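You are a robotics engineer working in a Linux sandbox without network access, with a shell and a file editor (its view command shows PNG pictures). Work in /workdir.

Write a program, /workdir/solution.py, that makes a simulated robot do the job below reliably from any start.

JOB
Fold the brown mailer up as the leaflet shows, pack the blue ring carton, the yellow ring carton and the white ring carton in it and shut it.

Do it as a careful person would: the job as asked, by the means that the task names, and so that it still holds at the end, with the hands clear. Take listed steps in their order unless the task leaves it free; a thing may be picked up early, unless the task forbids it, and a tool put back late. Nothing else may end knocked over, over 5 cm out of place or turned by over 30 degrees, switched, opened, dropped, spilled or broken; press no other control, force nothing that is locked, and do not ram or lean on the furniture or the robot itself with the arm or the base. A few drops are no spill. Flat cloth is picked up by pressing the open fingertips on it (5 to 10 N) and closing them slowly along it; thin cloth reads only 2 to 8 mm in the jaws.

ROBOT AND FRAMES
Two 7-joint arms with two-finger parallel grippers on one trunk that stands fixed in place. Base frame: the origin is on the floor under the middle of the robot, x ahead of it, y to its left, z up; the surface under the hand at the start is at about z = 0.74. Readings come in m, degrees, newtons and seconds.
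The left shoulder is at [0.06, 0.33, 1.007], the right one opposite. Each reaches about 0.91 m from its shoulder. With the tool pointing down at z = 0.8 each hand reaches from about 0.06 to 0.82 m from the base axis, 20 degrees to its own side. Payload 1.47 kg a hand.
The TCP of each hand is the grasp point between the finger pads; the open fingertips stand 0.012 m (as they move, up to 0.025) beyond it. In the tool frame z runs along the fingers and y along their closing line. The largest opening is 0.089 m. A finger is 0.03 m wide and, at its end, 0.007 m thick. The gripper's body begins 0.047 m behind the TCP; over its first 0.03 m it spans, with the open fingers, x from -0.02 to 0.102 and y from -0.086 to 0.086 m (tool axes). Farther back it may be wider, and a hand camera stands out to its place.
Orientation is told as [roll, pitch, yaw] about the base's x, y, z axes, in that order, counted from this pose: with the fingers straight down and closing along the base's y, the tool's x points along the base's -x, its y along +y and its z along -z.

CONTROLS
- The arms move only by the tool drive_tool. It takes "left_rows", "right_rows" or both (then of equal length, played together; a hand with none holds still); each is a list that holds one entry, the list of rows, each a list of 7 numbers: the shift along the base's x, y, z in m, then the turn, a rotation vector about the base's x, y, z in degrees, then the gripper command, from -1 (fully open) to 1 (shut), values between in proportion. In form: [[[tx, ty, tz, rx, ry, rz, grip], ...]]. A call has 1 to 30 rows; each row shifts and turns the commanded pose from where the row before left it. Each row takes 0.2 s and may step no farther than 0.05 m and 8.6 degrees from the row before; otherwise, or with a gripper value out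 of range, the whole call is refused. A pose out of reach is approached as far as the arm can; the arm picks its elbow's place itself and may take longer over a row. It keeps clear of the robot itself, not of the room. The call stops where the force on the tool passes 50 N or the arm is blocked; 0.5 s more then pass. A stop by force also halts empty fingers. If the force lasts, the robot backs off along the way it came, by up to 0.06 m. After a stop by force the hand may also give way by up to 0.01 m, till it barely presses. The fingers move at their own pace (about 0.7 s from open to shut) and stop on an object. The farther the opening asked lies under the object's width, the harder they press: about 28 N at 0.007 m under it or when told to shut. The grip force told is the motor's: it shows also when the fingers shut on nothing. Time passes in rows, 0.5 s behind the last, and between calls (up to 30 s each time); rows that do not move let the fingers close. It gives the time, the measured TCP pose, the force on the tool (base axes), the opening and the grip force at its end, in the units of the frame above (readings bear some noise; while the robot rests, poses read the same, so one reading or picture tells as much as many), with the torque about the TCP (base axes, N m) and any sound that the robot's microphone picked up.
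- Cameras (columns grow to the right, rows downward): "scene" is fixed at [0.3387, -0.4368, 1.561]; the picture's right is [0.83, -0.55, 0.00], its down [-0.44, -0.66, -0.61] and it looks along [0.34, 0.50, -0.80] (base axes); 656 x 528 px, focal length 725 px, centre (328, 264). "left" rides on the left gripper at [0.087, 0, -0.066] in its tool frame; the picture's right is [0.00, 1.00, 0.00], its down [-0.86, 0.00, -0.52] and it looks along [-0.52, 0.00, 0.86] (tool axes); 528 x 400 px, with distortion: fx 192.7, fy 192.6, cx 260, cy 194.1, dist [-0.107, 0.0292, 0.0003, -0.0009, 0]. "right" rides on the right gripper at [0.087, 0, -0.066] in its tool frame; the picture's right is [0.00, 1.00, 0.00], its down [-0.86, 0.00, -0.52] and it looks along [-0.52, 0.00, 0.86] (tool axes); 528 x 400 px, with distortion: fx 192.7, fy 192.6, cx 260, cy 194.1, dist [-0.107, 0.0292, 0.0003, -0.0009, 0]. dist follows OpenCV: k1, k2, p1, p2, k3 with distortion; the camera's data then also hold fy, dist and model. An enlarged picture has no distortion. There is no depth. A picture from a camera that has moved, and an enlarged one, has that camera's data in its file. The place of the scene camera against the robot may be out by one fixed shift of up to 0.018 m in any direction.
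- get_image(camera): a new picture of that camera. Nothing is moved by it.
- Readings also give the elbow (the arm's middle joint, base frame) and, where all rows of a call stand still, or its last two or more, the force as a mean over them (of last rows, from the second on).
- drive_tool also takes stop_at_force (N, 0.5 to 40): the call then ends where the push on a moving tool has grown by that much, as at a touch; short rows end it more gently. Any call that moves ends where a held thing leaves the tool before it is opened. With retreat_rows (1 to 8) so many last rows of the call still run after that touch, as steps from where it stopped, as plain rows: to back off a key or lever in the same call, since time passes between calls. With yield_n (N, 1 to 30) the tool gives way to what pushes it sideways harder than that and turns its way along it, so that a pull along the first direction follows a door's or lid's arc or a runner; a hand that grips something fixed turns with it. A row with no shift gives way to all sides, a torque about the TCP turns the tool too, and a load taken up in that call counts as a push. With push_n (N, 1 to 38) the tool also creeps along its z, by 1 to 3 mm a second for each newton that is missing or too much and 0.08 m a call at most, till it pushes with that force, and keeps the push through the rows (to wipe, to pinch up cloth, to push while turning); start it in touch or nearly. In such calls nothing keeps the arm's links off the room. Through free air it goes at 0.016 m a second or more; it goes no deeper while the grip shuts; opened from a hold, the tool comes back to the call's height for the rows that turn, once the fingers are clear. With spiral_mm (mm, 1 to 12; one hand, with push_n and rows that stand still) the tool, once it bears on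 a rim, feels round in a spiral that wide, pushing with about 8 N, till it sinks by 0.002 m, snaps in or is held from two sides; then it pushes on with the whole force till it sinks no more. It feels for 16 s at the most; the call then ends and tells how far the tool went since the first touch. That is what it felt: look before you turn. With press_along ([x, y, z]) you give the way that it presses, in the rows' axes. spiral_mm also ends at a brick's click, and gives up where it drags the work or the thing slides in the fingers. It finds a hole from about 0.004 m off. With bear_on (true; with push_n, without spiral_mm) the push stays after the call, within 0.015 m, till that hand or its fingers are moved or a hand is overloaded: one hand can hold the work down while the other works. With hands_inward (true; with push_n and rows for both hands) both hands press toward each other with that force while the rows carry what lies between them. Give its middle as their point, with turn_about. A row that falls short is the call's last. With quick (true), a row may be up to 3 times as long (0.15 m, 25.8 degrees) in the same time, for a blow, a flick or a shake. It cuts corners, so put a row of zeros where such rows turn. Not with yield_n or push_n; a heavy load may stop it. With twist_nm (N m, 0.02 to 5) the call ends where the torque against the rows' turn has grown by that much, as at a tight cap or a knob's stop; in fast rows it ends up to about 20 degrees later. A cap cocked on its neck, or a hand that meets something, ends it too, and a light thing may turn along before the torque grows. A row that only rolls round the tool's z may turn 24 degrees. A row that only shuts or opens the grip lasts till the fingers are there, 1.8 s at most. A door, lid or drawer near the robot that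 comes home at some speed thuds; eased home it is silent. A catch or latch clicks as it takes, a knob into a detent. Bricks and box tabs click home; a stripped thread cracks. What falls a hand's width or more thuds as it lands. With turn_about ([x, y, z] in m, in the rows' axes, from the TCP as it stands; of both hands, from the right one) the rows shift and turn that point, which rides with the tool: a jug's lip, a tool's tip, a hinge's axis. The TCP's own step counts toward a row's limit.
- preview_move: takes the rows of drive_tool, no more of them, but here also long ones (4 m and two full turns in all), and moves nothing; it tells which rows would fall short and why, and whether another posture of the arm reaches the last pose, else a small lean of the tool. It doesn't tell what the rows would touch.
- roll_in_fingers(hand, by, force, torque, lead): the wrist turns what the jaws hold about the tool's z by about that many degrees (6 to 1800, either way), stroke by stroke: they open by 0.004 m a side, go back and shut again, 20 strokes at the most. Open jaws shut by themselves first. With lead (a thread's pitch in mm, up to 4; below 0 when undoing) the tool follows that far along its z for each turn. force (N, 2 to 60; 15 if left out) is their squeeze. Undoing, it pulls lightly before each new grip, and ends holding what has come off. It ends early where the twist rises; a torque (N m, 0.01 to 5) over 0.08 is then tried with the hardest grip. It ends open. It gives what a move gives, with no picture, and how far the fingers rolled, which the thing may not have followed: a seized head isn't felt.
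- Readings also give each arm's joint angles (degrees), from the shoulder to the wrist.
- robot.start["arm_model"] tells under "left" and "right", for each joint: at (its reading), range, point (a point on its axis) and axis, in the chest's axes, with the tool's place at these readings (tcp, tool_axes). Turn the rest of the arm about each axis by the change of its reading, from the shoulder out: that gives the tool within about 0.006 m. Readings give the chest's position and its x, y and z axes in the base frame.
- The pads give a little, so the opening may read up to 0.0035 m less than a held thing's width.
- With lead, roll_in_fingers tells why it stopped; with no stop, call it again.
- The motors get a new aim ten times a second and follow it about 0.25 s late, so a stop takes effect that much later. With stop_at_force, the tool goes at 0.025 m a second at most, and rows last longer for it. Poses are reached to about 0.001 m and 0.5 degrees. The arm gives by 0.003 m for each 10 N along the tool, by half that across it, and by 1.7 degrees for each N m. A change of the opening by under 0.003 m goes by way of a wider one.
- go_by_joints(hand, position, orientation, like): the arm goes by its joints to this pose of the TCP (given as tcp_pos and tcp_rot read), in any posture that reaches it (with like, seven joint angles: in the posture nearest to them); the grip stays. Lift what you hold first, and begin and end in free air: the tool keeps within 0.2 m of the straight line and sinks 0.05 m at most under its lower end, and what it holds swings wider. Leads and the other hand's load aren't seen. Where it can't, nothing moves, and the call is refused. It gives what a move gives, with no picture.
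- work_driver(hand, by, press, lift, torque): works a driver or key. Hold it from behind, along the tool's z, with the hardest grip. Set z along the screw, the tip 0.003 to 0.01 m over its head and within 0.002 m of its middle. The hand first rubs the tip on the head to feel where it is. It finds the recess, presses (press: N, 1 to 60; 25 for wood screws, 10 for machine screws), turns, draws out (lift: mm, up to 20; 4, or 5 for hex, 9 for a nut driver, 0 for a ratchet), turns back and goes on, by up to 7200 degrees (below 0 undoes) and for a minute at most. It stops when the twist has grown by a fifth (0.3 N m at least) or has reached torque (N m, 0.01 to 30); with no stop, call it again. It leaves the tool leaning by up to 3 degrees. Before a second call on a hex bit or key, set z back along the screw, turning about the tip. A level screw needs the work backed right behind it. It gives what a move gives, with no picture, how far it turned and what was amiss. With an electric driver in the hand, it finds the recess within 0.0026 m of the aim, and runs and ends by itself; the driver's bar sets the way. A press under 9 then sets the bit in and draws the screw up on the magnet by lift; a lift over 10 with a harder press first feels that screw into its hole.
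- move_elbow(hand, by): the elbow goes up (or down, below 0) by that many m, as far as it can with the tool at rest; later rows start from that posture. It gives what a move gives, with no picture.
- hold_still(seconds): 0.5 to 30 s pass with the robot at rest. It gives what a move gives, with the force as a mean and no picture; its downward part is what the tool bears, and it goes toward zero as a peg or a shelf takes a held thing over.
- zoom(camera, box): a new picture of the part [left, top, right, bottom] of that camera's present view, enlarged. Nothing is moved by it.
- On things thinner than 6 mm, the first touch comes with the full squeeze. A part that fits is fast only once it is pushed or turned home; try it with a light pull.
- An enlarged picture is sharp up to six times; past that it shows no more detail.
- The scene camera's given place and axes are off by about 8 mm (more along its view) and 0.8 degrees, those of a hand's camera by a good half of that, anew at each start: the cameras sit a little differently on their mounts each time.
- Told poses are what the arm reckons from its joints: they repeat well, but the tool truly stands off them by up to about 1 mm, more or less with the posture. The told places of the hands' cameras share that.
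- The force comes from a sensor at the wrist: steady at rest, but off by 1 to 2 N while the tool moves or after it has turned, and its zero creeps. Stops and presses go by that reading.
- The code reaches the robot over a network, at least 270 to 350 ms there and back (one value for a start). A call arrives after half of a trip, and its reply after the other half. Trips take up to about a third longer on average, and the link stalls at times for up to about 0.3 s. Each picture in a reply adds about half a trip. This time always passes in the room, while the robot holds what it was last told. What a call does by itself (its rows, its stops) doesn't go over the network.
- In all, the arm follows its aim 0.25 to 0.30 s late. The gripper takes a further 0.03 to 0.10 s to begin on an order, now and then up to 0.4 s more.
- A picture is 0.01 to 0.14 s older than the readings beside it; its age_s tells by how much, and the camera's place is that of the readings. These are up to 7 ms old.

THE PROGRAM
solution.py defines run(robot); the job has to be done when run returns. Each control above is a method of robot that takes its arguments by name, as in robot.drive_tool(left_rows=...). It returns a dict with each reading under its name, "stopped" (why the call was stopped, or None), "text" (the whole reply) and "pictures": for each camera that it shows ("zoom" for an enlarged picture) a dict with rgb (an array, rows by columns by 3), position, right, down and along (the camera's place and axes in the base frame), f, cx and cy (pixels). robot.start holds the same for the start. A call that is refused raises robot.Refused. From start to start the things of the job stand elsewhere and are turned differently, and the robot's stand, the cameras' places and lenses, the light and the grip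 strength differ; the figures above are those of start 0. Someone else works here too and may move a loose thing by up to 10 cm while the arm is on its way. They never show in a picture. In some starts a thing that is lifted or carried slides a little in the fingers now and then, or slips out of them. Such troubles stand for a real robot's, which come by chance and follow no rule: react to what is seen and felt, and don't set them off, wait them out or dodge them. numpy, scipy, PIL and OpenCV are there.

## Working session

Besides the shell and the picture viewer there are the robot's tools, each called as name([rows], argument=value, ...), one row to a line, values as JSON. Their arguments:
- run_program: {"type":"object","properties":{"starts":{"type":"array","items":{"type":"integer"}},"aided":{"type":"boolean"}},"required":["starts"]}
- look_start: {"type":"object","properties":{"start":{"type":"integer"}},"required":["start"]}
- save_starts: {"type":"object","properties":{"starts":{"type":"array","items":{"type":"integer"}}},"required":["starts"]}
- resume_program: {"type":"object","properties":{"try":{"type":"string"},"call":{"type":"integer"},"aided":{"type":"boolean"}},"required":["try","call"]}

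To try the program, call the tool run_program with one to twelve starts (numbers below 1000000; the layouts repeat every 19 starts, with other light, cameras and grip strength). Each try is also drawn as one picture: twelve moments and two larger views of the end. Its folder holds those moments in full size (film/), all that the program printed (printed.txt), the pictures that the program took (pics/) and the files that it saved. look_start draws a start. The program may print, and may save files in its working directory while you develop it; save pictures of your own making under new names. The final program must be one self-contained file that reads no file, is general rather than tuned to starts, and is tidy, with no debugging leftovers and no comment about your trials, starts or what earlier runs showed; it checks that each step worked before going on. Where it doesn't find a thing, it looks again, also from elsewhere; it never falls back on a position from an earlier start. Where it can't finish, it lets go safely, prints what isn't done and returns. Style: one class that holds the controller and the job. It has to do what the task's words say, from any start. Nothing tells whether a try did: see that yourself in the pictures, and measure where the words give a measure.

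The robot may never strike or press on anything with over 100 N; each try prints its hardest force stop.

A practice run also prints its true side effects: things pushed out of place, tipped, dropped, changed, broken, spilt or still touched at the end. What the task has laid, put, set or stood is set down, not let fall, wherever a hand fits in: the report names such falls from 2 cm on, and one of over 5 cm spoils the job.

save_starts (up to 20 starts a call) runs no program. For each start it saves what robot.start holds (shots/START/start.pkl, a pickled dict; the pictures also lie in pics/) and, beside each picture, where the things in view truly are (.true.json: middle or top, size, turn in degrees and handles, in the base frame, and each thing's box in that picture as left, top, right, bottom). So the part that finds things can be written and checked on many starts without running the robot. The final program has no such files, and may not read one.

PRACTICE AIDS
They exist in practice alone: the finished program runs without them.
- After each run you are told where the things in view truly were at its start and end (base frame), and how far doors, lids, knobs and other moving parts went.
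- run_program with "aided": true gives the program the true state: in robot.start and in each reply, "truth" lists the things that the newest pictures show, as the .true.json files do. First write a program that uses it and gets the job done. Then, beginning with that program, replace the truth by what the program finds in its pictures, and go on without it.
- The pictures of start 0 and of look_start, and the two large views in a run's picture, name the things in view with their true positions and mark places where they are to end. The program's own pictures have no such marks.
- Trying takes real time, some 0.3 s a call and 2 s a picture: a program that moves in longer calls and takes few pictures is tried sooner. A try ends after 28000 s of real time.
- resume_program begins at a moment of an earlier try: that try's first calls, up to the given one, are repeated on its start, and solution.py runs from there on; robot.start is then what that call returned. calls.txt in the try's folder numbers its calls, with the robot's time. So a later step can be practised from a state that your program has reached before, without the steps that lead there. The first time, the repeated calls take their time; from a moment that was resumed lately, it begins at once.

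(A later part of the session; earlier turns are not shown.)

```bash
cd /workdir/dev && wc -l p/*.py && cat p/head.py
```

```text
  123 p/carry.py
  108 p/dbg.py
  255 p/fold.py
  278 p/head.py
   72 p/job.py
   83 p/lid.py
  141 p/move.py
  175 p/see.py
    4 p/tail.py
 1239 total
"""Fold a mailer from its blank, pack three ring cartons in it and shut it.

Lengths are in mm, angles in degrees.
A place is (x, y, turn) on the table. The mailer's own axes start at the middle of its base:
X to the right, Y toward the lid, Z up; at turn 0 the lid points away from the robot.
A pose of a hand is (x, y, z of the fingertips, yaw, lean toward x, lean toward y, opening).
"""
import itertools
import re
from types import SimpleNamespace

import cv2
import numpy as np
from scipy.ndimage import map_coordinates
from scipy.optimize import least_squares
from scipy.spatial.transform import Rotation

HANDS = ("left", "right")
SIGNS = {"left": 1, "right": -1}
SHOULDERS = {"left": (60, 330), "right": (60, -330)}
DOWN = np.diag([-1.0, 1, -1])
OPEN = 89.0
CARD = 3.0
FREE_HEIGHT = 155
TRIES = 5
CARTON_LIES = ((38, 60, 28), (28, 60, 38))
CARTON_SEATS = {"blue": (-48, 20), "yellow": (48, 20), "white": (0, -16)}
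NOTCH_PAIRS = np.array([((152.7, 72), (-152.7, -72)), ((152.7, -72), (-152.7, 72)),
                        ((152.7, -74.5), (-86.5, 234)), ((86.5, 234), (-152.7, -74.5))])


def both_sides(half):
    return half + [(-x, y) for x, y in reversed(half)]


def die_line():
    """For each (panel, side): its parent, how far out its crease lies, which way it extends, and its outline."""
    base, front, back, lid = ("base", 0), ("front", 0), ("back", 0), ("lid", 0)
    panels = {
        base: (None, 0, (0, 1), both_sides([(95.8, -57.4), (95.8, 57.4)])),
        front: (base, 57.4, (0, -1), both_sides([(4, -102.5), (10.5, -112.2), (93.7, -112.2), (93.7, -57.4)])),
        back: (base, 57.4, (0, 1), both_sides([(93.7, 57.4), (93.7, 112.7)])),
        lid: (back, 112.7, (0, 1), both_sides([(85, 112.7), (85, 224.2)])),
        ("flap", 0): (lid, 224.2, (0, 1), both_sides([(80, 224.2), (80, 254), (77, 264), (70, 271), (60, 273.5)])),
    }
    ear = np.array([(92.6, 60.2), (142, 60.2), (146.2, 64.3), (146.2, 95), (121, 108.8), (92.6, 110.5)])
    wing = np.array([(84.4, 115.8), (91.5, 116.3), (107, 128), (126, 154.5), (130.8, 164), (130.8, 202.5), (84.4, 218)])
    outer = np.array([(95.8, -58.9), (151.5, -58.9), (151.5, 58.9), (95.8, 58.9)])
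    top = np.array([(150.8, -55), (157.6, -55), (157.6, 55), (150.8, 55)])
    inner = np.array(both_sides([(55, 157.6), (52, 211), (41, 211), (41, 213.7), (19, 213.7), (19, 211)]))[:, ::-1]
    for side in (-1, 1):
        panels["front ear", side] = (front, 92.6, (side, 0), ear * (side, -1))
        panels["back ear", side] = (back, 92.6, (side, 0), ear * (side, 1))
        panels["wing", side] = (lid, 84.4, (side, 0), wing * (side, 1))
        panels["outer", side] = (base, 95.8, (side, 0), outer * (side, 1))
        panels["top", side] = (("outer", side), 150.8, (side, 0), top * (side, 1))
        panels["inner", side] = (("top", side), 157.6, (side, 0), inner * (side, 1))
    return panels


PANELS = die_line()


def side_wall(side):
    return [(name, side) for name in ("outer", "top", "inner")]


def wrap(degrees, period=360):
    return (degrees + period / 2) % period - period / 2


def polar(radius, degrees):
    return radius * np.array([np.cos(np.radians(degrees)), np.sin(np.radians(degrees))])


def rotation(axis, degrees):
    return Rotation.from_rotvec(np.radians(degrees) * np.asarray(axis, float)).as_matrix()


def placed(points, places, table):
    """Base-frame positions of a thing's own points, for one place or an array of places."""
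    points, places = np.asarray(points, float), np.asarray(places, float)
    x, y, turn = (places[..., i].reshape(places.shape[:-1] + (1,) * (points.ndim - 1)) for i in range(3))
    sin, cos = np.sin(np.radians(turn)), np.cos(np.radians(turn))
    right, ahead, up = np.moveaxis(points, -1, 0)
    return np.stack(np.broadcast_arrays(x + sin * right + cos * ahead, y - cos * right + sin * ahead, table + up), -1)


def beads(outline, spacing=7):
    """Points strung along a closed outline, its corners among them."""
    sides = zip(np.asarray(outline, float), np.roll(outline, -1, 0))
    return np.vstack([np.linspace(a, b, int(np.linalg.norm(b - a) / spacing) + 1, endpoint=False) for a, b in sides])


def dots(outline, spacing=20):
    """Points spread evenly inside an outline."""
    ticks = np.arange(-290.0, 291, spacing)
    inside = [dot for dot in itertools.product(ticks, ticks) if cv2.pointPolygonTest(np.float32(outline), dot, False) > 0]
    return np.reshape(inside, (-1, 2))


def folded(folds, points_of=beads):
    """Points and normal of each panel of a mailer whose creases are bent by these angles."""
    frames, shape = {None: (np.eye(3), np.array([0, 0, CARD / 2]))}, {}
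    for name, (parent, distance, (x, y), outline) in PANELS.items():
        (axes, origin), crease = frames[parent], distance * np.array([x, y, 0])
        bent = axes @ rotation([y, -x, 0], folds.get(name, 0))
        frames[name] = bent, origin + (axes - bent) @ crease
        shape[name] = points_of(outline) @ bent[:, :2].T + frames[name][1], bent[:, 2]
    return shape


def search(score, middle, spans, steps, rounds=3):
    """The best place on a grid that is refined round by round, and its score."""
    spans, steps = np.array(spans, float), np.array(steps, float)
    for _ in range(rounds):
        ticks = (np.arange(-(span // step), span // step + 1) * step for span, step in zip(spans, steps))
        grid = middle + np.array(list(itertools.product(*ticks)))
        scores = np.concatenate([score(part) for part in np.array_split(grid, len(grid) // 1000 + 1)])
        middle, spans, steps = grid[scores.argmax()], 1.4 * steps, steps / 3
    return middle, scores.max()


def make_view(picture):
    """A hand camera's picture, white-balanced on its grey parts, with maps of where it shows brown card."""
    rgb = cv2.GaussianBlur(picture["rgb"].astype(np.float32), (0, 0), 0.7) + 2
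    red, green, blue = np.moveaxis(rgb, -1, 0)
    grey = (abs(np.log(red / blue)) < 0.38) & (abs(np.log(green ** 2 / red / blue)) < 0.25) & (green > 35)
    rgb /= np.median(rgb[grey] / green[grey, None], axis=0) * np.median(green[grey])
    red, green, blue = np.moveaxis(rgb, -1, 0)
    hue = np.clip((red / green - 0.98) / 0.05, 0, 1) * np.clip((blue / red - 0.22) / 0.1, 0, 1)
    brown = hue * np.clip((red / blue - 1.25) / 0.3, 0, 1)
    hidden = cv2.dilate(((green < 0.42) & (brown < 0.3)).astype(np.uint8), np.ones((3, 3), np.uint8))
    return SimpleNamespace(
        rgb=rgb, card=hue * np.maximum(red - blue, 0), brown=2 * brown - 1,
        hidden=cv2.morphologyEx(hidden, cv2.MORPH_OPEN, np.ones((9, 9), np.uint8)) > 0,
        position=1000 * np.array(picture["position"]), axes=np.column_stack([picture[k] for k in ("right", "down", "along")]),
        focus=np.array([picture["f"], picture.get("fy", picture["f"])]), centre=np.array([picture["cx"], picture["cy"]]) - 0.5,
        lens=picture.get("dist", np.zeros(5)), error=np.zeros(6))


def project(view, points):
    """Pixels of base-frame points; view.error is the camera's shift and turn on its mount."""
    local = ((points - view.position) @ view.axes - view.error[:3]) @ rotation(view.error[3:], 1)
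    x, y = (np.clip(local[..., i] / np.maximum(local[..., 2], 1e-3), -4, 4) for i in (0, 1))
    (k1, k2, p1, p2, k3), r = view.lens, x * x + y * y
    radial = 1 + r * (k1 + r * (k2 + r * k3))
    bent = x * radial + 2 * p1 * x * y + p2 * (r + 2 * x * x), y * radial + 2 * p2 * x * y + p1 * (r + 2 * y * y)
    return np.stack(bent, -1) * view.focus + view.centre


def sample(image, pixels, outside=0.0):
    if image.ndim == 3:
        return np.stack([sample(image[..., i], pixels, outside) for i in range(3)], -1)
    return map_coordinates(np.asarray(image, np.float32), np.moveaxis(pixels[..., ::-1], -1, 0), order=1, cval=outside)


def silhouette(view, outlines):
    mask = np.zeros(view.card.shape, np.uint8)
    for outline in outlines:
        cv2.fillPoly(mask, [np.round(16 * project(view, outline)).astype(np.int32)], 1, shift=4)
    return mask


def match_edges(view, shape, panels, place, table, reach):
    """Pair points of these panels' outlines with the nearest border of brown card, up to reach pixels off.

    Gives the points (mailer's axes), their normals and the borders' offsets in the picture, and how many were sought.
    """
    mask = silhouette(view, [placed(outline, place, table) for outline, _ in shape.values()])
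    starts = np.vstack([shape[name][0] for name in panels])
    ends = np.vstack([np.roll(shape[name][0], -1, 0) for name in panels])
    faces = np.vstack([np.tile(CARD / 2 * shape[name][1], (len(shape[name][0]), 1)) for name in panels])
    points = (starts + ends) / 2
    pixels, ahead, raised = (project(view, placed(p, place, table)) for p in (points, ends, points + faces))
    normals = (ahead - pixels)[:, ::-1] * (1, -1) / np.linalg.norm(ahead - pixels + 1e-9, axis=1)[:, None]
    normals *= np.where(sample(mask, pixels + 3 * normals) > 0.5, -1, 1)[:, None]
    points += faces * np.sign(((raised - pixels) * normals).sum(1))[:, None]
    sought = (sample(mask, pixels - 3 * normals) > 0.5) & (sample(mask, pixels + 2 * normals, 1) < 0.5)
    sought &= (sample(mask | view.hidden, pixels + 6 * normals, 1) < 0.5) & (sample(view.hidden, pixels - 3 * normals, 1) < 0.5)
    offsets = np.arange(-reach - 2, reach + 2.1, 0.5)
    lines = pixels[:, None] + offsets[:, None] * normals[:, None]
    card = sample(view.card, lines, np.nan)
    drop, offsets = np.nan_to_num(card[:, :-8] - card[:, 8:]), offsets[4:-4]
    best = (drop * (1 - 0.3 * abs(offsets) / reach)).argmax(1)
    rows = np.arange(len(best))
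    found = sought & (drop[rows, best] > 0.08) & (drop[rows, best] > 0.5 * card[rows, best])
    weights = np.maximum(drop - 0.6 * drop[rows, best, None], 1e-9) * (abs(offsets - offsets[best, None]) < 4)
    borders = (pixels * normals).sum(1) + (weights * offsets).sum(1) / weights.sum(1)
    return points[found], normals[found], borders[found], sought.sum()


def tone(rgb, colour, ground):
    """How much like this colour each pixel is, from 0 to 1; white is judged against the ground's brightness."""
    red, green, blue = np.moveaxis(np.log(rgb), -1, 0)
    tones = {"blue": (blue - red) / 0.9,
             "yellow": (np.minimum(red, green) - blue - 0.4) / 0.4 * (red - green < 0.5),
             "white": (np.minimum(red, blue) - np.log(ground)) / 0.45}
    return np.clip(tones[colour], 0, 1)


def top_corners(size):
    return np.array([(-1, -1, 2), (1, -1, 2), (1, 1, 2), (-1, 1, 2)]) * size / 2


def carton_score(view, tones, sides, size, places, floor):
    """How clearly a carton's edges show in a picture's tones at each of the places; sides is the tone of its sides."""
    corners, steps, middles = top_corners(size), [], []
    for level in (corners, corners * (1, 1, 0)):
        starts = project(view, placed(level, places, floor))[:, :, None]
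        edges = np.roll(starts, -1, 1) - starts
        pixels = starts + np.linspace(0.07, 0.93, 7)[:, None] * edges
        outward = edges[..., ::-1] * (-1, 1) / np.linalg.norm(edges + 1e-9, axis=-1, keepdims=True)
        steps.append(sum(sample(tones, pixels - gap * outward) - sample(tones, pixels + gap * outward, 1) for gap in (1.2, 2.5)).mean(2) / 2)
        middles.append(pixels)
    facing = ((middles[1] - middles[0]) * outward).sum(3).mean(2) > 0
    return np.where(facing, (1 - sides) * steps[0] + sides * steps[1], steps[0]).mean(1)


def tool_axes(pose):
    return rotation([-pose[5], pose[4], 0], 1) @ rotation([0, 0, 1], pose[3]) @ DOWN


def pose_from(tip, axes, like):
    """The pose with these tool axes; its yaw is counted on from that of like, whose opening it keeps."""
    up = -axes[:, 2]
    lean = np.degrees(up[:2] / np.sinc(np.arccos(min(up[2], 1)) / np.pi))
    level = rotation([lean[1], -lean[0], 0], 1) @ axes
    return np.r_[tip, like[3] + wrap(np.degrees(np.arctan2(-level[1, 0], -level[0, 0])) - like[3]), lean, like[6]]


def tip_length(opening):
    """How far the fingertips stand beyond the TCP."""
    return np.sqrt(55.0 ** 2 - (opening / 2 - 9) ** 2) - 30


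def tcp_of(pose):
    return pose[:3] - tool_axes(pose)[:, 2] * tip_length(pose[6])


def hand_boxes(opening):
    """Opposite corners of boxes round the fingers, their links, the body and the camera (tool axes, from the fingertips)."""
    half = opening / 2
    return np.array([((-16, half, -50), (16, half + 8, 0)), ((-16, -half - 8, -50), (16, -half, 0)),
                     ((-16, -half - 48, -90), (16, half + 48, -50)), ((-57, -50, -300), (40, 50, -73)), ((40, -18, -130), (112, 18, -90))])


def hits(pose, points):
    """How many of the points a hand at this pose would touch, or nearly."""
    local = (points - pose[:3]) @ tool_axes(pose)
    return sum(((local > low - 2) & (local < high + 2)).all(1).sum() for low, high in hand_boxes(pose[6]))


def row_between(start, end):
    turn = Rotation.from_matrix(tool_axes(end) @ tool_axes(start).T).as_rotvec(degrees=True)
    return np.r_[(tcp_of(end) - tcp_of(start)) / 1000, turn, np.clip(1 - 2 * end[6] / OPEN, -1, 1)].tolist()


def above(pose, height):
    return pose + [0, 0, height, 0, 0, 0, 0]


def at_least(pose, z):
    return above(pose, max(0, z - pose[2]))


def bearing(hand, point):
    x, y = np.subtract(point[:2], SHOULDERS[hand])
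    return np.degrees(np.arctan2(y, x))


def spin(hand, pose):
    """How far the wrist is wound at this pose; it runs from 5 to 355."""
    return SIGNS[hand] * (pose[3] - bearing(hand, pose))


def in_reach(hand, pose):
    return np.linalg.norm(pose[:2] + 4.3 * pose[4:6] - SHOULDERS[hand]) < 790 - 0.1 * pose[2]
```

```bash
cd /workdir/dev && cat p/job.py p/move.py
```

```text
class Packer:
    """The controller of both arms and the job that they do."""

    def __init__(self, robot):
        self.robot = robot
        self.reading = robot.start
        self.aim = {hand: np.r_[np.zeros(6), OPEN] for hand in HANDS}
        self.settle()
        self.camera_error = {hand: np.zeros(6) for hand in HANDS}
        self.table = 740.0
        self.edge = None
        self.work_y = None
        self.place = None
        self.folds = {}
        self.firm = list(PANELS)
        self.cartons = {}
        self.side = 1
        self.load = None
        self.clicks = 0

    def steps(self):
        return [
            ("find the mailer and the cartons", self.survey),
            *((f"clear the {colour} carton out of the way", self.clear_away, colour) for colour in CARTON_SEATS),
            ("look at the blank again", self.inspect),
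            ("raise the back wall", self.raise_back_wall),
            ("raise the front wall", self.raise_front_wall),
            ("fold the right ears in", self.fold_ears, 1),
            ("fold the left ears in", self.fold_ears, -1),
            ("raise and roll the left side wall", self.make_first_side_wall),
            ("raise and roll the right side wall", self.make_second_side_wall),
            *((f"pack the {colour} carton", self.pack, colour) for colour in CARTON_SEATS),
            ("fold the right wing", self.fold_wing, 1),
            ("bend the tuck flap", self.bend_flap),
            ("fold the left wing", self.fold_wing, -1),
            ("shut the lid", self.shut_lid),
        ]

    def work(self):
        steps = self.steps()
        while steps and self.attempt(*steps[0]):
            steps.pop(0)
        print("Not done: " + "; ".join(step[0] for step in steps) if steps else "The mailer is packed and shut.")

    def attempt(self, words, step, *arguments):
        """Do a step; where it or its check fails, let go, look and try again."""
        for again in range(TRIES):
            try:
                if again and self.cartons:
                    self.inspect()
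                self.keep_handy()
                step(*arguments)
                return True
            except (RuntimeError, self.robot.Refused) as trouble:
                print(f"Could not {words}: {trouble}")
                self.let_go_safely()
        return False

    def let_go_safely(self):
        """Set down what is carried, or note where it was lost, and draw both hands back."""
        try:
            if self.load:
                hand, colour = self.load
                self.cartons[colour].place = self.aim[hand][[0, 1, 3]]
                if self.holds_carton(hand):
                    self.park(hand, colour)
            self.load = None
            self.let_go(*HANDS)
        except (RuntimeError, self.robot.Refused) as trouble:
            print(f"Could not draw back: {trouble}")

    # ---- Moving ----

    def measured(self, hand):
        axes = Rotation.from_euler("xyz", self.reading[hand + "_tcp_rot"], degrees=True).as_matrix() @ DOWN
        tip = 1000 * np.array(self.reading[hand + "_tcp_pos"]) + axes[:, 2] * tip_length(self.aim[hand][6])
        return pose_from(tip, axes, self.aim[hand])

    def force(self, hand):
        return np.array(self.reading[hand + "_contact_force"])

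    def opening(self, hand):
        return 1000 * self.reading[hand + "_gripper_width"]

    def settle(self, hands=HANDS):
        """Count further moves from where the hands really are."""
        self.aim.update({hand: self.measured(hand) for hand in hands})

    def tracks(self, ways, step):
        """Cut the hands' ways into short pieces that keep pace with each other."""
        ways = {hand: np.atleast_2d(way) for hand, way in ways.items()}
        tracks = {hand: [self.aim[hand]] for hand in ways}
        for leg in range(max(map(len, ways.values()))):
            ends = {hand: way[min(leg, len(way) - 1)] for hand, way in ways.items()}
            changes = [ends[hand] - tracks[hand][-1] for hand in ways]
            count = max(max(np.linalg.norm(change[:3]) / step, np.linalg.norm(change[3:6]) / 7.5) for change in changes)
            for hand, end in ends.items():
                poses = np.linspace(tracks[hand][-1], end, int(max(count - 1e-6, 0)) + 2)[1:]
                tracks[hand] += [np.r_[pose[:6], end[6]] for pose in poses]
        return tracks

    def move(self, ways, step=35, rest=0, **options):
        """Take the hands through their poses, by at most step a row; tells whether a touch that was asked for ended it."""
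        tracks = {hand: track + track[-1:] * rest for hand, track in self.tracks(ways, step).items()}
        for first in range(0, max(map(len, tracks.values())) - 1, 30):
            part = {hand: track[first:first + 31] for hand, track in tracks.items()}
            rows = {hand + "_rows": [list(map(row_between, poses, poses[1:]))] for hand, poses in part.items()}
            self.reading = self.robot.drive_tool(**rows, **options)
            self.aim.update({hand: poses[-1] for hand, poses in part.items()})
            self.clicks += str(self.reading.get("heard")).count("click")
            stopped = self.reading["stopped"] or next((key for key in self.reading if "out of reach" in key), None)
            if stopped:
                row = first + int((re.findall(r"row (\d+)", stopped) or [1])[0])
                self.aim.update({hand: track[min(row, len(track) - 1)] for hand, track in tracks.items()})
                self.settle(ways)
                if "as was asked" in stopped:
                    return True
                if "left the tool" not in stopped or self.load:
                    raise RuntimeError(stopped)
                return self.move({hand: track[row:] for hand, track in tracks.items()}, 1.2 * step, **options)
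        return False

    def shift(self, hand, by, **options):
        return self.move({hand: self.aim[hand] + np.r_[by, 0, 0, 0, 0]}, **options)

    def grip(self, hand, opening, rest=0):
        self.move({hand: np.r_[self.aim[hand][:6], opening]}, rest=rest)

    def pinch(self, hand, what):
        self.grip(hand, 0, rest=1)
        if self.opening(hand) < 1.2:
            raise RuntimeError(f"the fingers missed the {what}")

    def press(self, hand, gap, push=22):
        """Go down by gap and on until the hand pushes straight down with this force."""
        zero, touch = self.force(hand), above(self.aim[hand], -gap)
        give = np.r_[polar(-0.15, bearing(hand, touch)), -1 / 2.3, 0, 0, 0, 0]
        self.move({hand: [touch, touch + push * give]}, step=4, rest=2)
        error = self.force(hand) - zero - [0, 0, push]
        if abs(error).max() > 2.5:
            self.shift(hand, np.clip(error / 2.5, -4, 4), step=3, rest=2)

    def hold_height(self, hand, z):
        """Make up for the give of the arm until the fingertips are at z, or push as hard as the card bears."""
        for _ in range(3):
            missing = z - self.measured(hand)[2]
            rise = max(missing, min(0, self.force(hand)[2] - 31) / 2)
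            if not -1 < rise < 0.4:
                self.shift(hand, (0, 0, rise), step=4, rest=2)

    def let_go(self, *hands):
        """Ease off, open the fingers and lift the hands clear."""
        self.move({hand: above(self.measured(hand), 1) for hand in hands}, step=5)
        opened = {hand: np.r_[self.aim[hand][:6], max(self.aim[hand][6], 30)] for hand in hands}
        self.move(opened)
        self.move({hand: at_least(pose, self.table + 85) for hand, pose in opened.items()})

    def home(self, hand, yaw):
        """A free spot beside the mailer, from which the hand's camera sees it and where the hand can turn round."""
        sign = SIGNS[hand]
        y = sign * (200 + max(sign * self.place[1], sign * self.work_y))
        pose = np.r_[max(self.place[0] - 30, 340), y, self.table + FREE_HEIGHT, yaw, 0, 0, self.aim[hand][6]]
        pose[3] += sign * max(0, 8 - spin(hand, pose))
        return pose

    def swing(self, hand, yaw):
        """Turn the hand round where it is, by the joints, into the posture with the elbow up."""
        goal = np.r_[self.aim[hand][:3], yaw, 0, 0, self.aim[hand][6]]
        posture = [-SIGNS[hand] * bearing(hand, goal), 0, 0, 130, 0, 50, float(np.clip(spin(hand, goal) - 180, -170, 170))]
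        self.reading = self.robot.go_by_joints(
            hand=hand, position=(tcp_of(goal) / 1000).tolist(), orientation=[0, 0, float(wrap(yaw))], like=posture)
        self.aim[hand] = goal
        if self.reading["stopped"]:
            self.settle()
            raise RuntimeError(self.reading["stopped"])

    def travel(self, goals, height=FREE_HEIGHT):
        """Go to the goals by way of this height, and feel for obstacles on the way down."""
        level = self.table + height
        turning = [hand for hand, goal in goals.items() if abs(goal[3] - self.aim[hand][3]) > 60]
        if turning:
            self.move({hand: [at_least(self.aim[hand], level), self.home(hand, self.aim[hand][3])] for hand in turning})
        for hand in turning:
            self.swing(hand, self.home(hand, goals[hand][3])[3])
        self.move({hand: [at_least(self.aim[hand], level), at_least(goal, level)] for hand, goal in goals.items()})
        if any(goal[2] < level for goal in goals.values()) and self.move(goals, step=5, stop_at_force=8):
            raise RuntimeError("something is in the way of the hand")

    # ---- Poses in the mailer's axes, mirrored for work on its left side ----

    @property
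    def worker(self):
        return HANDS[self.side > 0]

    @property
    def holder(self):
        return HANDS[self.side < 0]

    def along(self, vector):
        return rotation([0, 0, 1], self.place[2] - 90) @ (np.asarray(vector, float) * [self.side, 1, 1])

    def pose(self, point, yaw=0, lean=(0, 0), opening=0, at=(0, 0, 0)):
        """The pose that brings the spot at (tool axes, from the fingertips) to a point of the mailer."""
        pose = np.r_[self.place[:2], self.table, self.side * yaw + self.place[2], self.along([*lean, 0])[:2], opening]
        pose[:3] += self.along(point) - tool_axes(pose) @ (np.array(at) * [1, self.side, 1])
        return pose

    def turned(self, pose, pivot, axis, degrees):
        """A pose swung about a line of the mailer."""
        turn, pivot = rotation(self.along(axis), self.side * degrees), self.pose(pivot)[:3]
        return pose_from(pivot + turn @ (pose[:3] - pivot), turn @ tool_axes(pose), pose)
```

```bash
cd /workdir/dev && cat p/fold.py
```

```text
    # ---- Sliding the blank ----

    def cage(self, hold, place, slack, height):
        """Poses with each hand's fingers in a notch of the blank; hold gives the notches and the hands' yaws against it."""
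        return {hand: np.r_[placed([*notch + slack * np.sign(notch), height + 1.2], place, self.table),
                            place[2] + yaw, polar(11 * np.sign(notch[0]), place[2] + 90), 0]
                for hand, notch, yaw in zip(HANDS, *hold)}

    def cage_fits(self, hold, place):
        poses = self.cage(hold, place, 0, 0)
        across = poses["left"] - poses["right"]
        nearest = self.edge + 4 - 9 * abs(np.cos(np.radians(place[2])))
        return across[1] > 0.55 * abs(across[0]) and all(
            pose[0] > nearest and in_reach(hand, pose) and 5 < spin(hand, pose) < 250 for hand, pose in poses.items())

    def plan_stroke(self, goal):
        """The hold that takes the blank farthest toward goal, and the places on its way."""
        middles = [place + np.r_[polar(50, place[2]), 0] for place in (self.place, goal)]
        if abs(self.place[2]) > 65:
            middles.insert(1, np.r_[self.edge + 175, np.sign(self.place[2]) * np.array([-60, 55])])
        way = [middle - np.r_[polar(50, middle[2]), 0] for start, end in zip(middles, middles[1:])
               for middle in np.linspace(start, end, int(np.linalg.norm((end - start) * (1, 1, 3.5)) / 4.5) + 2)]
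        holds = itertools.product([*NOTCH_PAIRS, *NOTCH_PAIRS[:, ::-1]], itertools.product((0, 180, -180, 360), (0, -180, 180, -360)))
        strokes = [(hold, list(itertools.takewhile(lambda place: self.cage_fits(hold, place), way))) for hold in holds]
        return max(strokes, key=lambda stroke: len(stroke[1]))

    def slide_blank(self):
        """Bring the blank square before the robot, with its front wall hanging over the table's edge."""
        goal = np.array([self.edge + 84, self.work_y, 0])
        for _ in range(8):
            if (abs(self.place - goal) < (4, 12, 2.5)).all():
                return
            hold, way = self.plan_stroke(goal + np.sign(goal - self.place) * (3, 0, 0))
            if not way:
                break
            self.travel(self.cage(hold, way[0], 7, 70), height=70)
            self.locate()
            if (abs(wrap(self.place - way[0])) > (8, 8, 3)).any():
                continue
            way[0] = way[0] + wrap(self.place - way[0])
            self.travel(self.cage(hold, way[0], 7, 8), height=35)
            self.settle()
            self.move(self.cage(hold, way[0], 7, 0), step=4)
            stages = [(way[0], 7), (way[0], 7), (way[0], 4), *((place, 0.7) for place in way), (way[-1], 5)]
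            self.move({hand: [self.cage(hold, *stage, 0)[hand] for stage in stages] for hand in HANDS}, step=7, push_n=3)
            self.move(self.cage(hold, way[-1], 7, 70))
            self.settle()
            self.place = way[-1]
            self.locate()
        raise RuntimeError("the blank did not get to its place")

    # ---- Back and front walls ----

    def behind_lid(self, angle):
        y, z = polar(125, angle) + polar(np.interp(angle, (15, 90), (26, 15)), angle - 90) + (57.4, 1.5)
        return self.pose((100, y, z), np.interp(angle, (60, 120), (-90, -180)), (np.interp(angle, (60, 120), (62, 50)), 0))

    def on_back_wall(self, angle, x=75, radius=45):
        y, z = polar(radius, angle) + polar(5.5, angle - 90) + (57.4, 1.5)
        return self.pose((x, y, z), -180, (40, 0), at=(-12, 5, -4))

    def under_front_wall(self, angle):
        y, z = polar(51, angle) + polar(1.5, angle - 90) + (57.4, 1.5)
        lean, depth = np.interp(angle, (40, 100), (-20, -10)), np.interp(angle, (0, 100), (24, 18))
        return self.pose((65, -y, z), -180, (5, lean), at=(16, 0, -depth))

    def on_front_wall(self, angle):
        y, z = polar(45, angle) + polar(1.5, angle - 90) + (57.4, 1.5)
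        return self.pose((65, -y, z), -180, (5, -10), at=(15.5, 0, -1))

    def overbend(self, on_wall, angles):
        """Push a wall far past upright, so that it springs back to nearly upright."""
        for angle in angles:
            self.move({"right": on_wall(angle)}, step=3)
            if np.linalg.norm(self.force("right")) > 28:
                break

    def raise_back_wall(self):
        """Tip the blank over the table's edge, get under the lid, hold the base down and swing the lid up."""
        self.side = 1
        self.slide_blank()
        self.firm = side_wall(-1) + side_wall(1)
        self.travel({"left": self.pose((-25, -106, 12), 0, (-10, 0), at=(-14, 0, 0)),
                     "right": self.pose((150, 180, 19), -90, (62, 0))}, height=60)
        self.shift("left", (0, 0, -20), step=2.5, rest=2)
        self.move({"right": self.pose((100, 180, 19), -90, (62, 0))}, step=15)
        self.shift("left", (0, 0, 20), step=3)
        self.travel({"left": self.pose((-15, -35, 23), 0, (0, -30), OPEN, at=(14, 0, 0))}, height=45)
        self.press("left", 20)
        self.move({"right": [self.behind_lid(angle) for angle in range(20, 121, 5)]}, step=11)
        self.move({"right": [self.on_back_wall(120, x, radius) for x, radius in ((85, 95), (75, 62), (75, 45))]}, step=10)
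        self.overbend(self.on_back_wall, (150, 155, 160, 165, 170))
        away = [self.pose(point, -180, (45, 0)) for point in ((80, 70, 45), (100, 140, 45), (190, 140, 60))]
        self.move({"right": [self.on_back_wall(angle) for angle in (150, 135, 120)] + away}, step=12)
        self.let_go("left")
        self.confirm({("back", 0): (70, 50), ("lid", 0): (0, -30)})

    def raise_front_wall(self):
        """Hold the base down and lift the wall from below the table's edge."""
        self.travel({"left": self.pose((-50, 2, 9), 0, (0, -6), OPEN, at=(14, 0, 0))}, height=70)
        self.press("left", 6)
        self.travel({"right": self.pose((65, -135, 60), -180, (5, -10))}, height=60)
        self.move({"right": [self.pose(point, -180, (5, -20)) for point in ((65, -134, 8), (65, -121, -27))]}, step=12)
        self.move({"right": [self.under_front_wall(angle) for angle in range(0, 101, 10)]}, step=5)
        self.overbend(self.on_front_wall, (120, 140, 146))
        self.move({"right": [self.on_front_wall(angle) for angle in (135, 120, 100, 80, 60)]}, step=12)
        self.shift("right", self.along((0, -15, 40)))
        self.let_go("left")
        self.confirm({("front", 0): (70, 50)})

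    # ---- Ears ----

    def hold_front_wall(self):
        self.travel({self.holder: self.pose((-55, -66, 24), 270, (-10, 0), 50)}, height=75)
        self.move({self.holder: self.pose((-55, -57.4, 24), 270, (-10, 0), CARD)}, step=3)
        self.pinch(self.holder, "front wall")
        self.shift(self.holder, (0, 0, -2.5), rest=1)

    def keep_handy(self):
        """Once the front wall stands, pull the mailer by it to where both hands work well, if it isn't there."""
        x, y, turn = self.place
        handy = max(self.edge + 62, 440) < x < max(self.edge + 90, 575) and abs(y - self.work_y) < 35 and abs(turn) < 10
        if self.folds.get(("front", 0), 0) >= 50 and not handy:
            self.hold_front_wall()
            self.place = np.array([max(self.edge + 72, 480), self.work_y, 0])
            self.move({self.holder: [above(self.aim[self.holder], 2.5), self.pose((-55, -57.4, 24), 270, (-10, 0))]}, step=8)
            self.let_go(self.holder)
            self.inspect()

    def on_ear(self, end, angle, radius=36):
        """Behind the back (end 1) or front (end -1) ear, which is bent by this angle."""
        x, y = polar(radius, angle) + polar(1.5, angle - 90)
        lean = (np.interp(angle, (30, 120), (28, 5)), np.interp(angle, (50, 140), (0, -27))) if end > 0 else (5, 0)
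        return self.pose((92.6 + x, end * (59 - y + 6.5 * np.cos(np.radians(angle))), 27), -270, lean, at=(-15, 0, -2))

    def fold_ears(self, side):
        self.side = side
        self.hold_front_wall()
        for end, bend in ((1, 174), (-1, 153)):
            start = self.on_ear(end, 0, 33) + np.r_[self.along((0, end * 38, 0)), 0, 0, 0, 0]
            self.travel({self.worker: start + np.r_[self.along((20, 0, 50)), 0, 0, 0, 0]}, height=65)
            self.move({self.worker: start}, step=20)
            self.move({self.worker: [self.on_ear(end, angle) for angle in np.linspace(0, bend, 12)]}, step=10)
            way = [self.on_ear(end, angle) for angle in (140, 110, 80, 50)]
            self.move({self.worker: way + [above(self.on_ear(end, 30, 75), 50)]}, step=20)
        self.let_go(self.holder)
        self.confirm({("back ear", side): (80, 55), ("front ear", side): (80, 55)})

    # ---- Side walls ----

    def hold_side_wall(self, y, z, lean):
        self.travel({self.holder: self.pose((-97, y, z), 0, (0, lean), 36)}, height=80)
        self.move({self.holder: self.pose((-92.4, y, z), 0, (0, lean), 5.5)}, step=2, rest=3)
        if self.opening(self.holder) < 7:
            raise RuntimeError("the fingers missed the side wall")
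        self.shift(self.holder, (0, 0, -1))

    def on_side_wall(self, x, z, lean=0, opening=60):
        """The back edge of the inner fingertip at (x, z)."""
        return self.pose((x, -3, z), 0, (lean, 0), opening, at=(0, opening / 2 + 6.5, 0))

    def under_side_wall(self, angle):
        x, z = polar(110, angle) + (104.3, -np.interp(angle, (20, 90), (26, 20)))
        return self.on_side_wall(x, z, np.interp(angle, (20, 45), (0, 10)))

    def over_side_wall(self, angle):
        x, z = polar(np.interp(angle, (0, 90), (40, 49)), 90 + angle) + polar(np.interp(angle, (0, 90), (1.5, 5)), angle)
        return self.on_side_wall(95.8 + x, 56.5 + z, 10)

    def astride_side_wall(self, angle):
        x, z = polar(np.interp(angle, (100, 150), (40, 46)), 90 + angle) + polar(1.5, angle)
        x, z = x + 89, z + np.interp(angle, (160, 180), (56.5, 59))
        lean = np.interp(angle, (110, 160), (10, 0))
        opening = (np.interp(angle, (100, 130), (108, 97.3)) - x) / np.cos(np.radians(lean))
        return self.pose((x, -3, z), 0, (lean, 0), opening, at=(0, opening / 2, 0))

    def lift_side_wall(self):
        """Tip the mailer with the holding hand, get a finger under the flat side wall and push it upright."""
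        self.firm = side_wall(-self.side) + [("base", 0), ("front", 0)] * (self.side > 0)
        level = self.aim[self.holder]
        tilted = [above(self.turned(level, (-95.8, 0, 0), (0, -1, 0), tilt), tilt / 3) for tilt in range(8)]
        self.travel({self.worker: self.on_side_wall(228, 5)}, height=70)
        self.move({self.holder: tilted[1::2]}, rest=1)
        self.move({self.worker: self.on_side_wall(212, 8)}, step=5)
        self.move({self.worker: [self.under_side_wall(angle) for angle in range(20, 91, 5)], self.holder: tilted[6::-1]}, step=12)

    def square_walls(self):
        """Pull the front and back walls upright by their ears, then hold them so by the ears of the other side."""
        worker, holder = self.worker, self.holder
        self.travel({worker: self.pose((98, 7, 30), opening=30)}, height=120)
        self.move({worker: self.pose((92.6, 7, 30), opening=CARD)}, step=2)
        self.pinch(worker, "ears")
        self.shift(worker, self.along((0, -4, -29)), step=4, rest=2)
        self.hold_height(worker, self.table + 5.5)
        self.grip(holder, 30)
        self.travel({holder: self.pose((2, -2, 9), 270, (-12, 0), 7, at=(-14, 0, 0))}, height=70)
        self.press(holder, 6, 26)
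        self.hold_height(worker, self.table + 5.5)
        self.move({worker: above(self.measured(worker), 3.3)}, step=4, rest=1)
        self.hold_height(worker, self.aim[worker][2])
        self.let_go(holder)
        self.travel({holder: self.pose((-97, 2, 18), opening=30)}, height=80)
        self.move({holder: self.pose((-92.6, 2, 18), opening=10)}, step=2)
        self.press(holder, 15)
        self.pinch(holder, "ears")

    def roll_side_wall(self):
        """Roll the upright wall's inner half over the ears, squeeze it down and press its tabs home with the palm."""
        hand, self.clicks = self.worker, 0
        self.move({hand: [self.over_side_wall(angle) for angle in range(10, 91, 10)]}, step=10)
        self.move({hand: [self.astride_side_wall(angle) for angle in (100, 110, 120, 130, 140, 150, 158, 166, 173, 180)]}, step=3)
        self.grip(hand, 0, rest=2)
        for _ in range(TRIES):
            if self.opening(hand) > 11:
                self.move({hand: [self.pose((92.4, -3, 16), 0, (lean, 0)) for lean in (4, 8, 4, 0, -3, 0)]}, rest=2)
        if not 7 < self.opening(hand) < 11:
            raise RuntimeError("the inner wall did not go down")
        leaning, seating = self.pose((92.4, 10, 34), 0, (0, -35), 12), self.pose((92.4, 28, 23), 0, (0, -35), 9.5)
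        self.grip(hand, 12)
        for push in (24, 28, 32):
            self.move({hand: [leaning, seating]}, step=6)
            self.press(hand, 8, push)
            self.move({hand: seating}, step=6)
            if self.clicks >= 2:
                break
        self.move({hand: [np.r_[leaning[:6], 30], self.pose((92.4, -3, 24), opening=30)]}, step=10)
        self.let_go(*HANDS)
        self.folds.update({("front", 0): 87, ("back", 0): 87, ("lid", 0): -15})
        self.firm += side_wall(self.side) + [("base", 0)]
        self.confirm({name: (90, 70) for name in side_wall(self.side)})

    def make_first_side_wall(self):
        self.side = -1
        self.hold_front_wall()
        self.lift_side_wall()
        away = [self.on_side_wall(215, 60), self.on_side_wall(215, 120)]
        self.move({self.worker: [self.under_side_wall(angle) for angle in (75, 60, 45)] + away})
        self.square_walls()
        self.grip(self.worker, 10)
        self.travel({self.worker: self.pose((130, -3, 110), opening=60)}, height=110)
        loose = dict(self.folds)
        try:
            self.confirm({("front", 0): (88, 75), ("back", 0): (88, 75)}, self.look([self.worker]))
        finally:
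            self.folds = loose
        self.travel({self.worker: self.on_side_wall(222, 20, 10)}, height=110)
        self.move({self.worker: [self.under_side_wall(angle) for angle in range(30, 91, 5)]}, step=12)
        self.roll_side_wall()

    def make_second_side_wall(self):
        self.side = 1
        self.hold_side_wall(-3, 26, 0)
        self.lift_side_wall()
        self.roll_side_wall()
```

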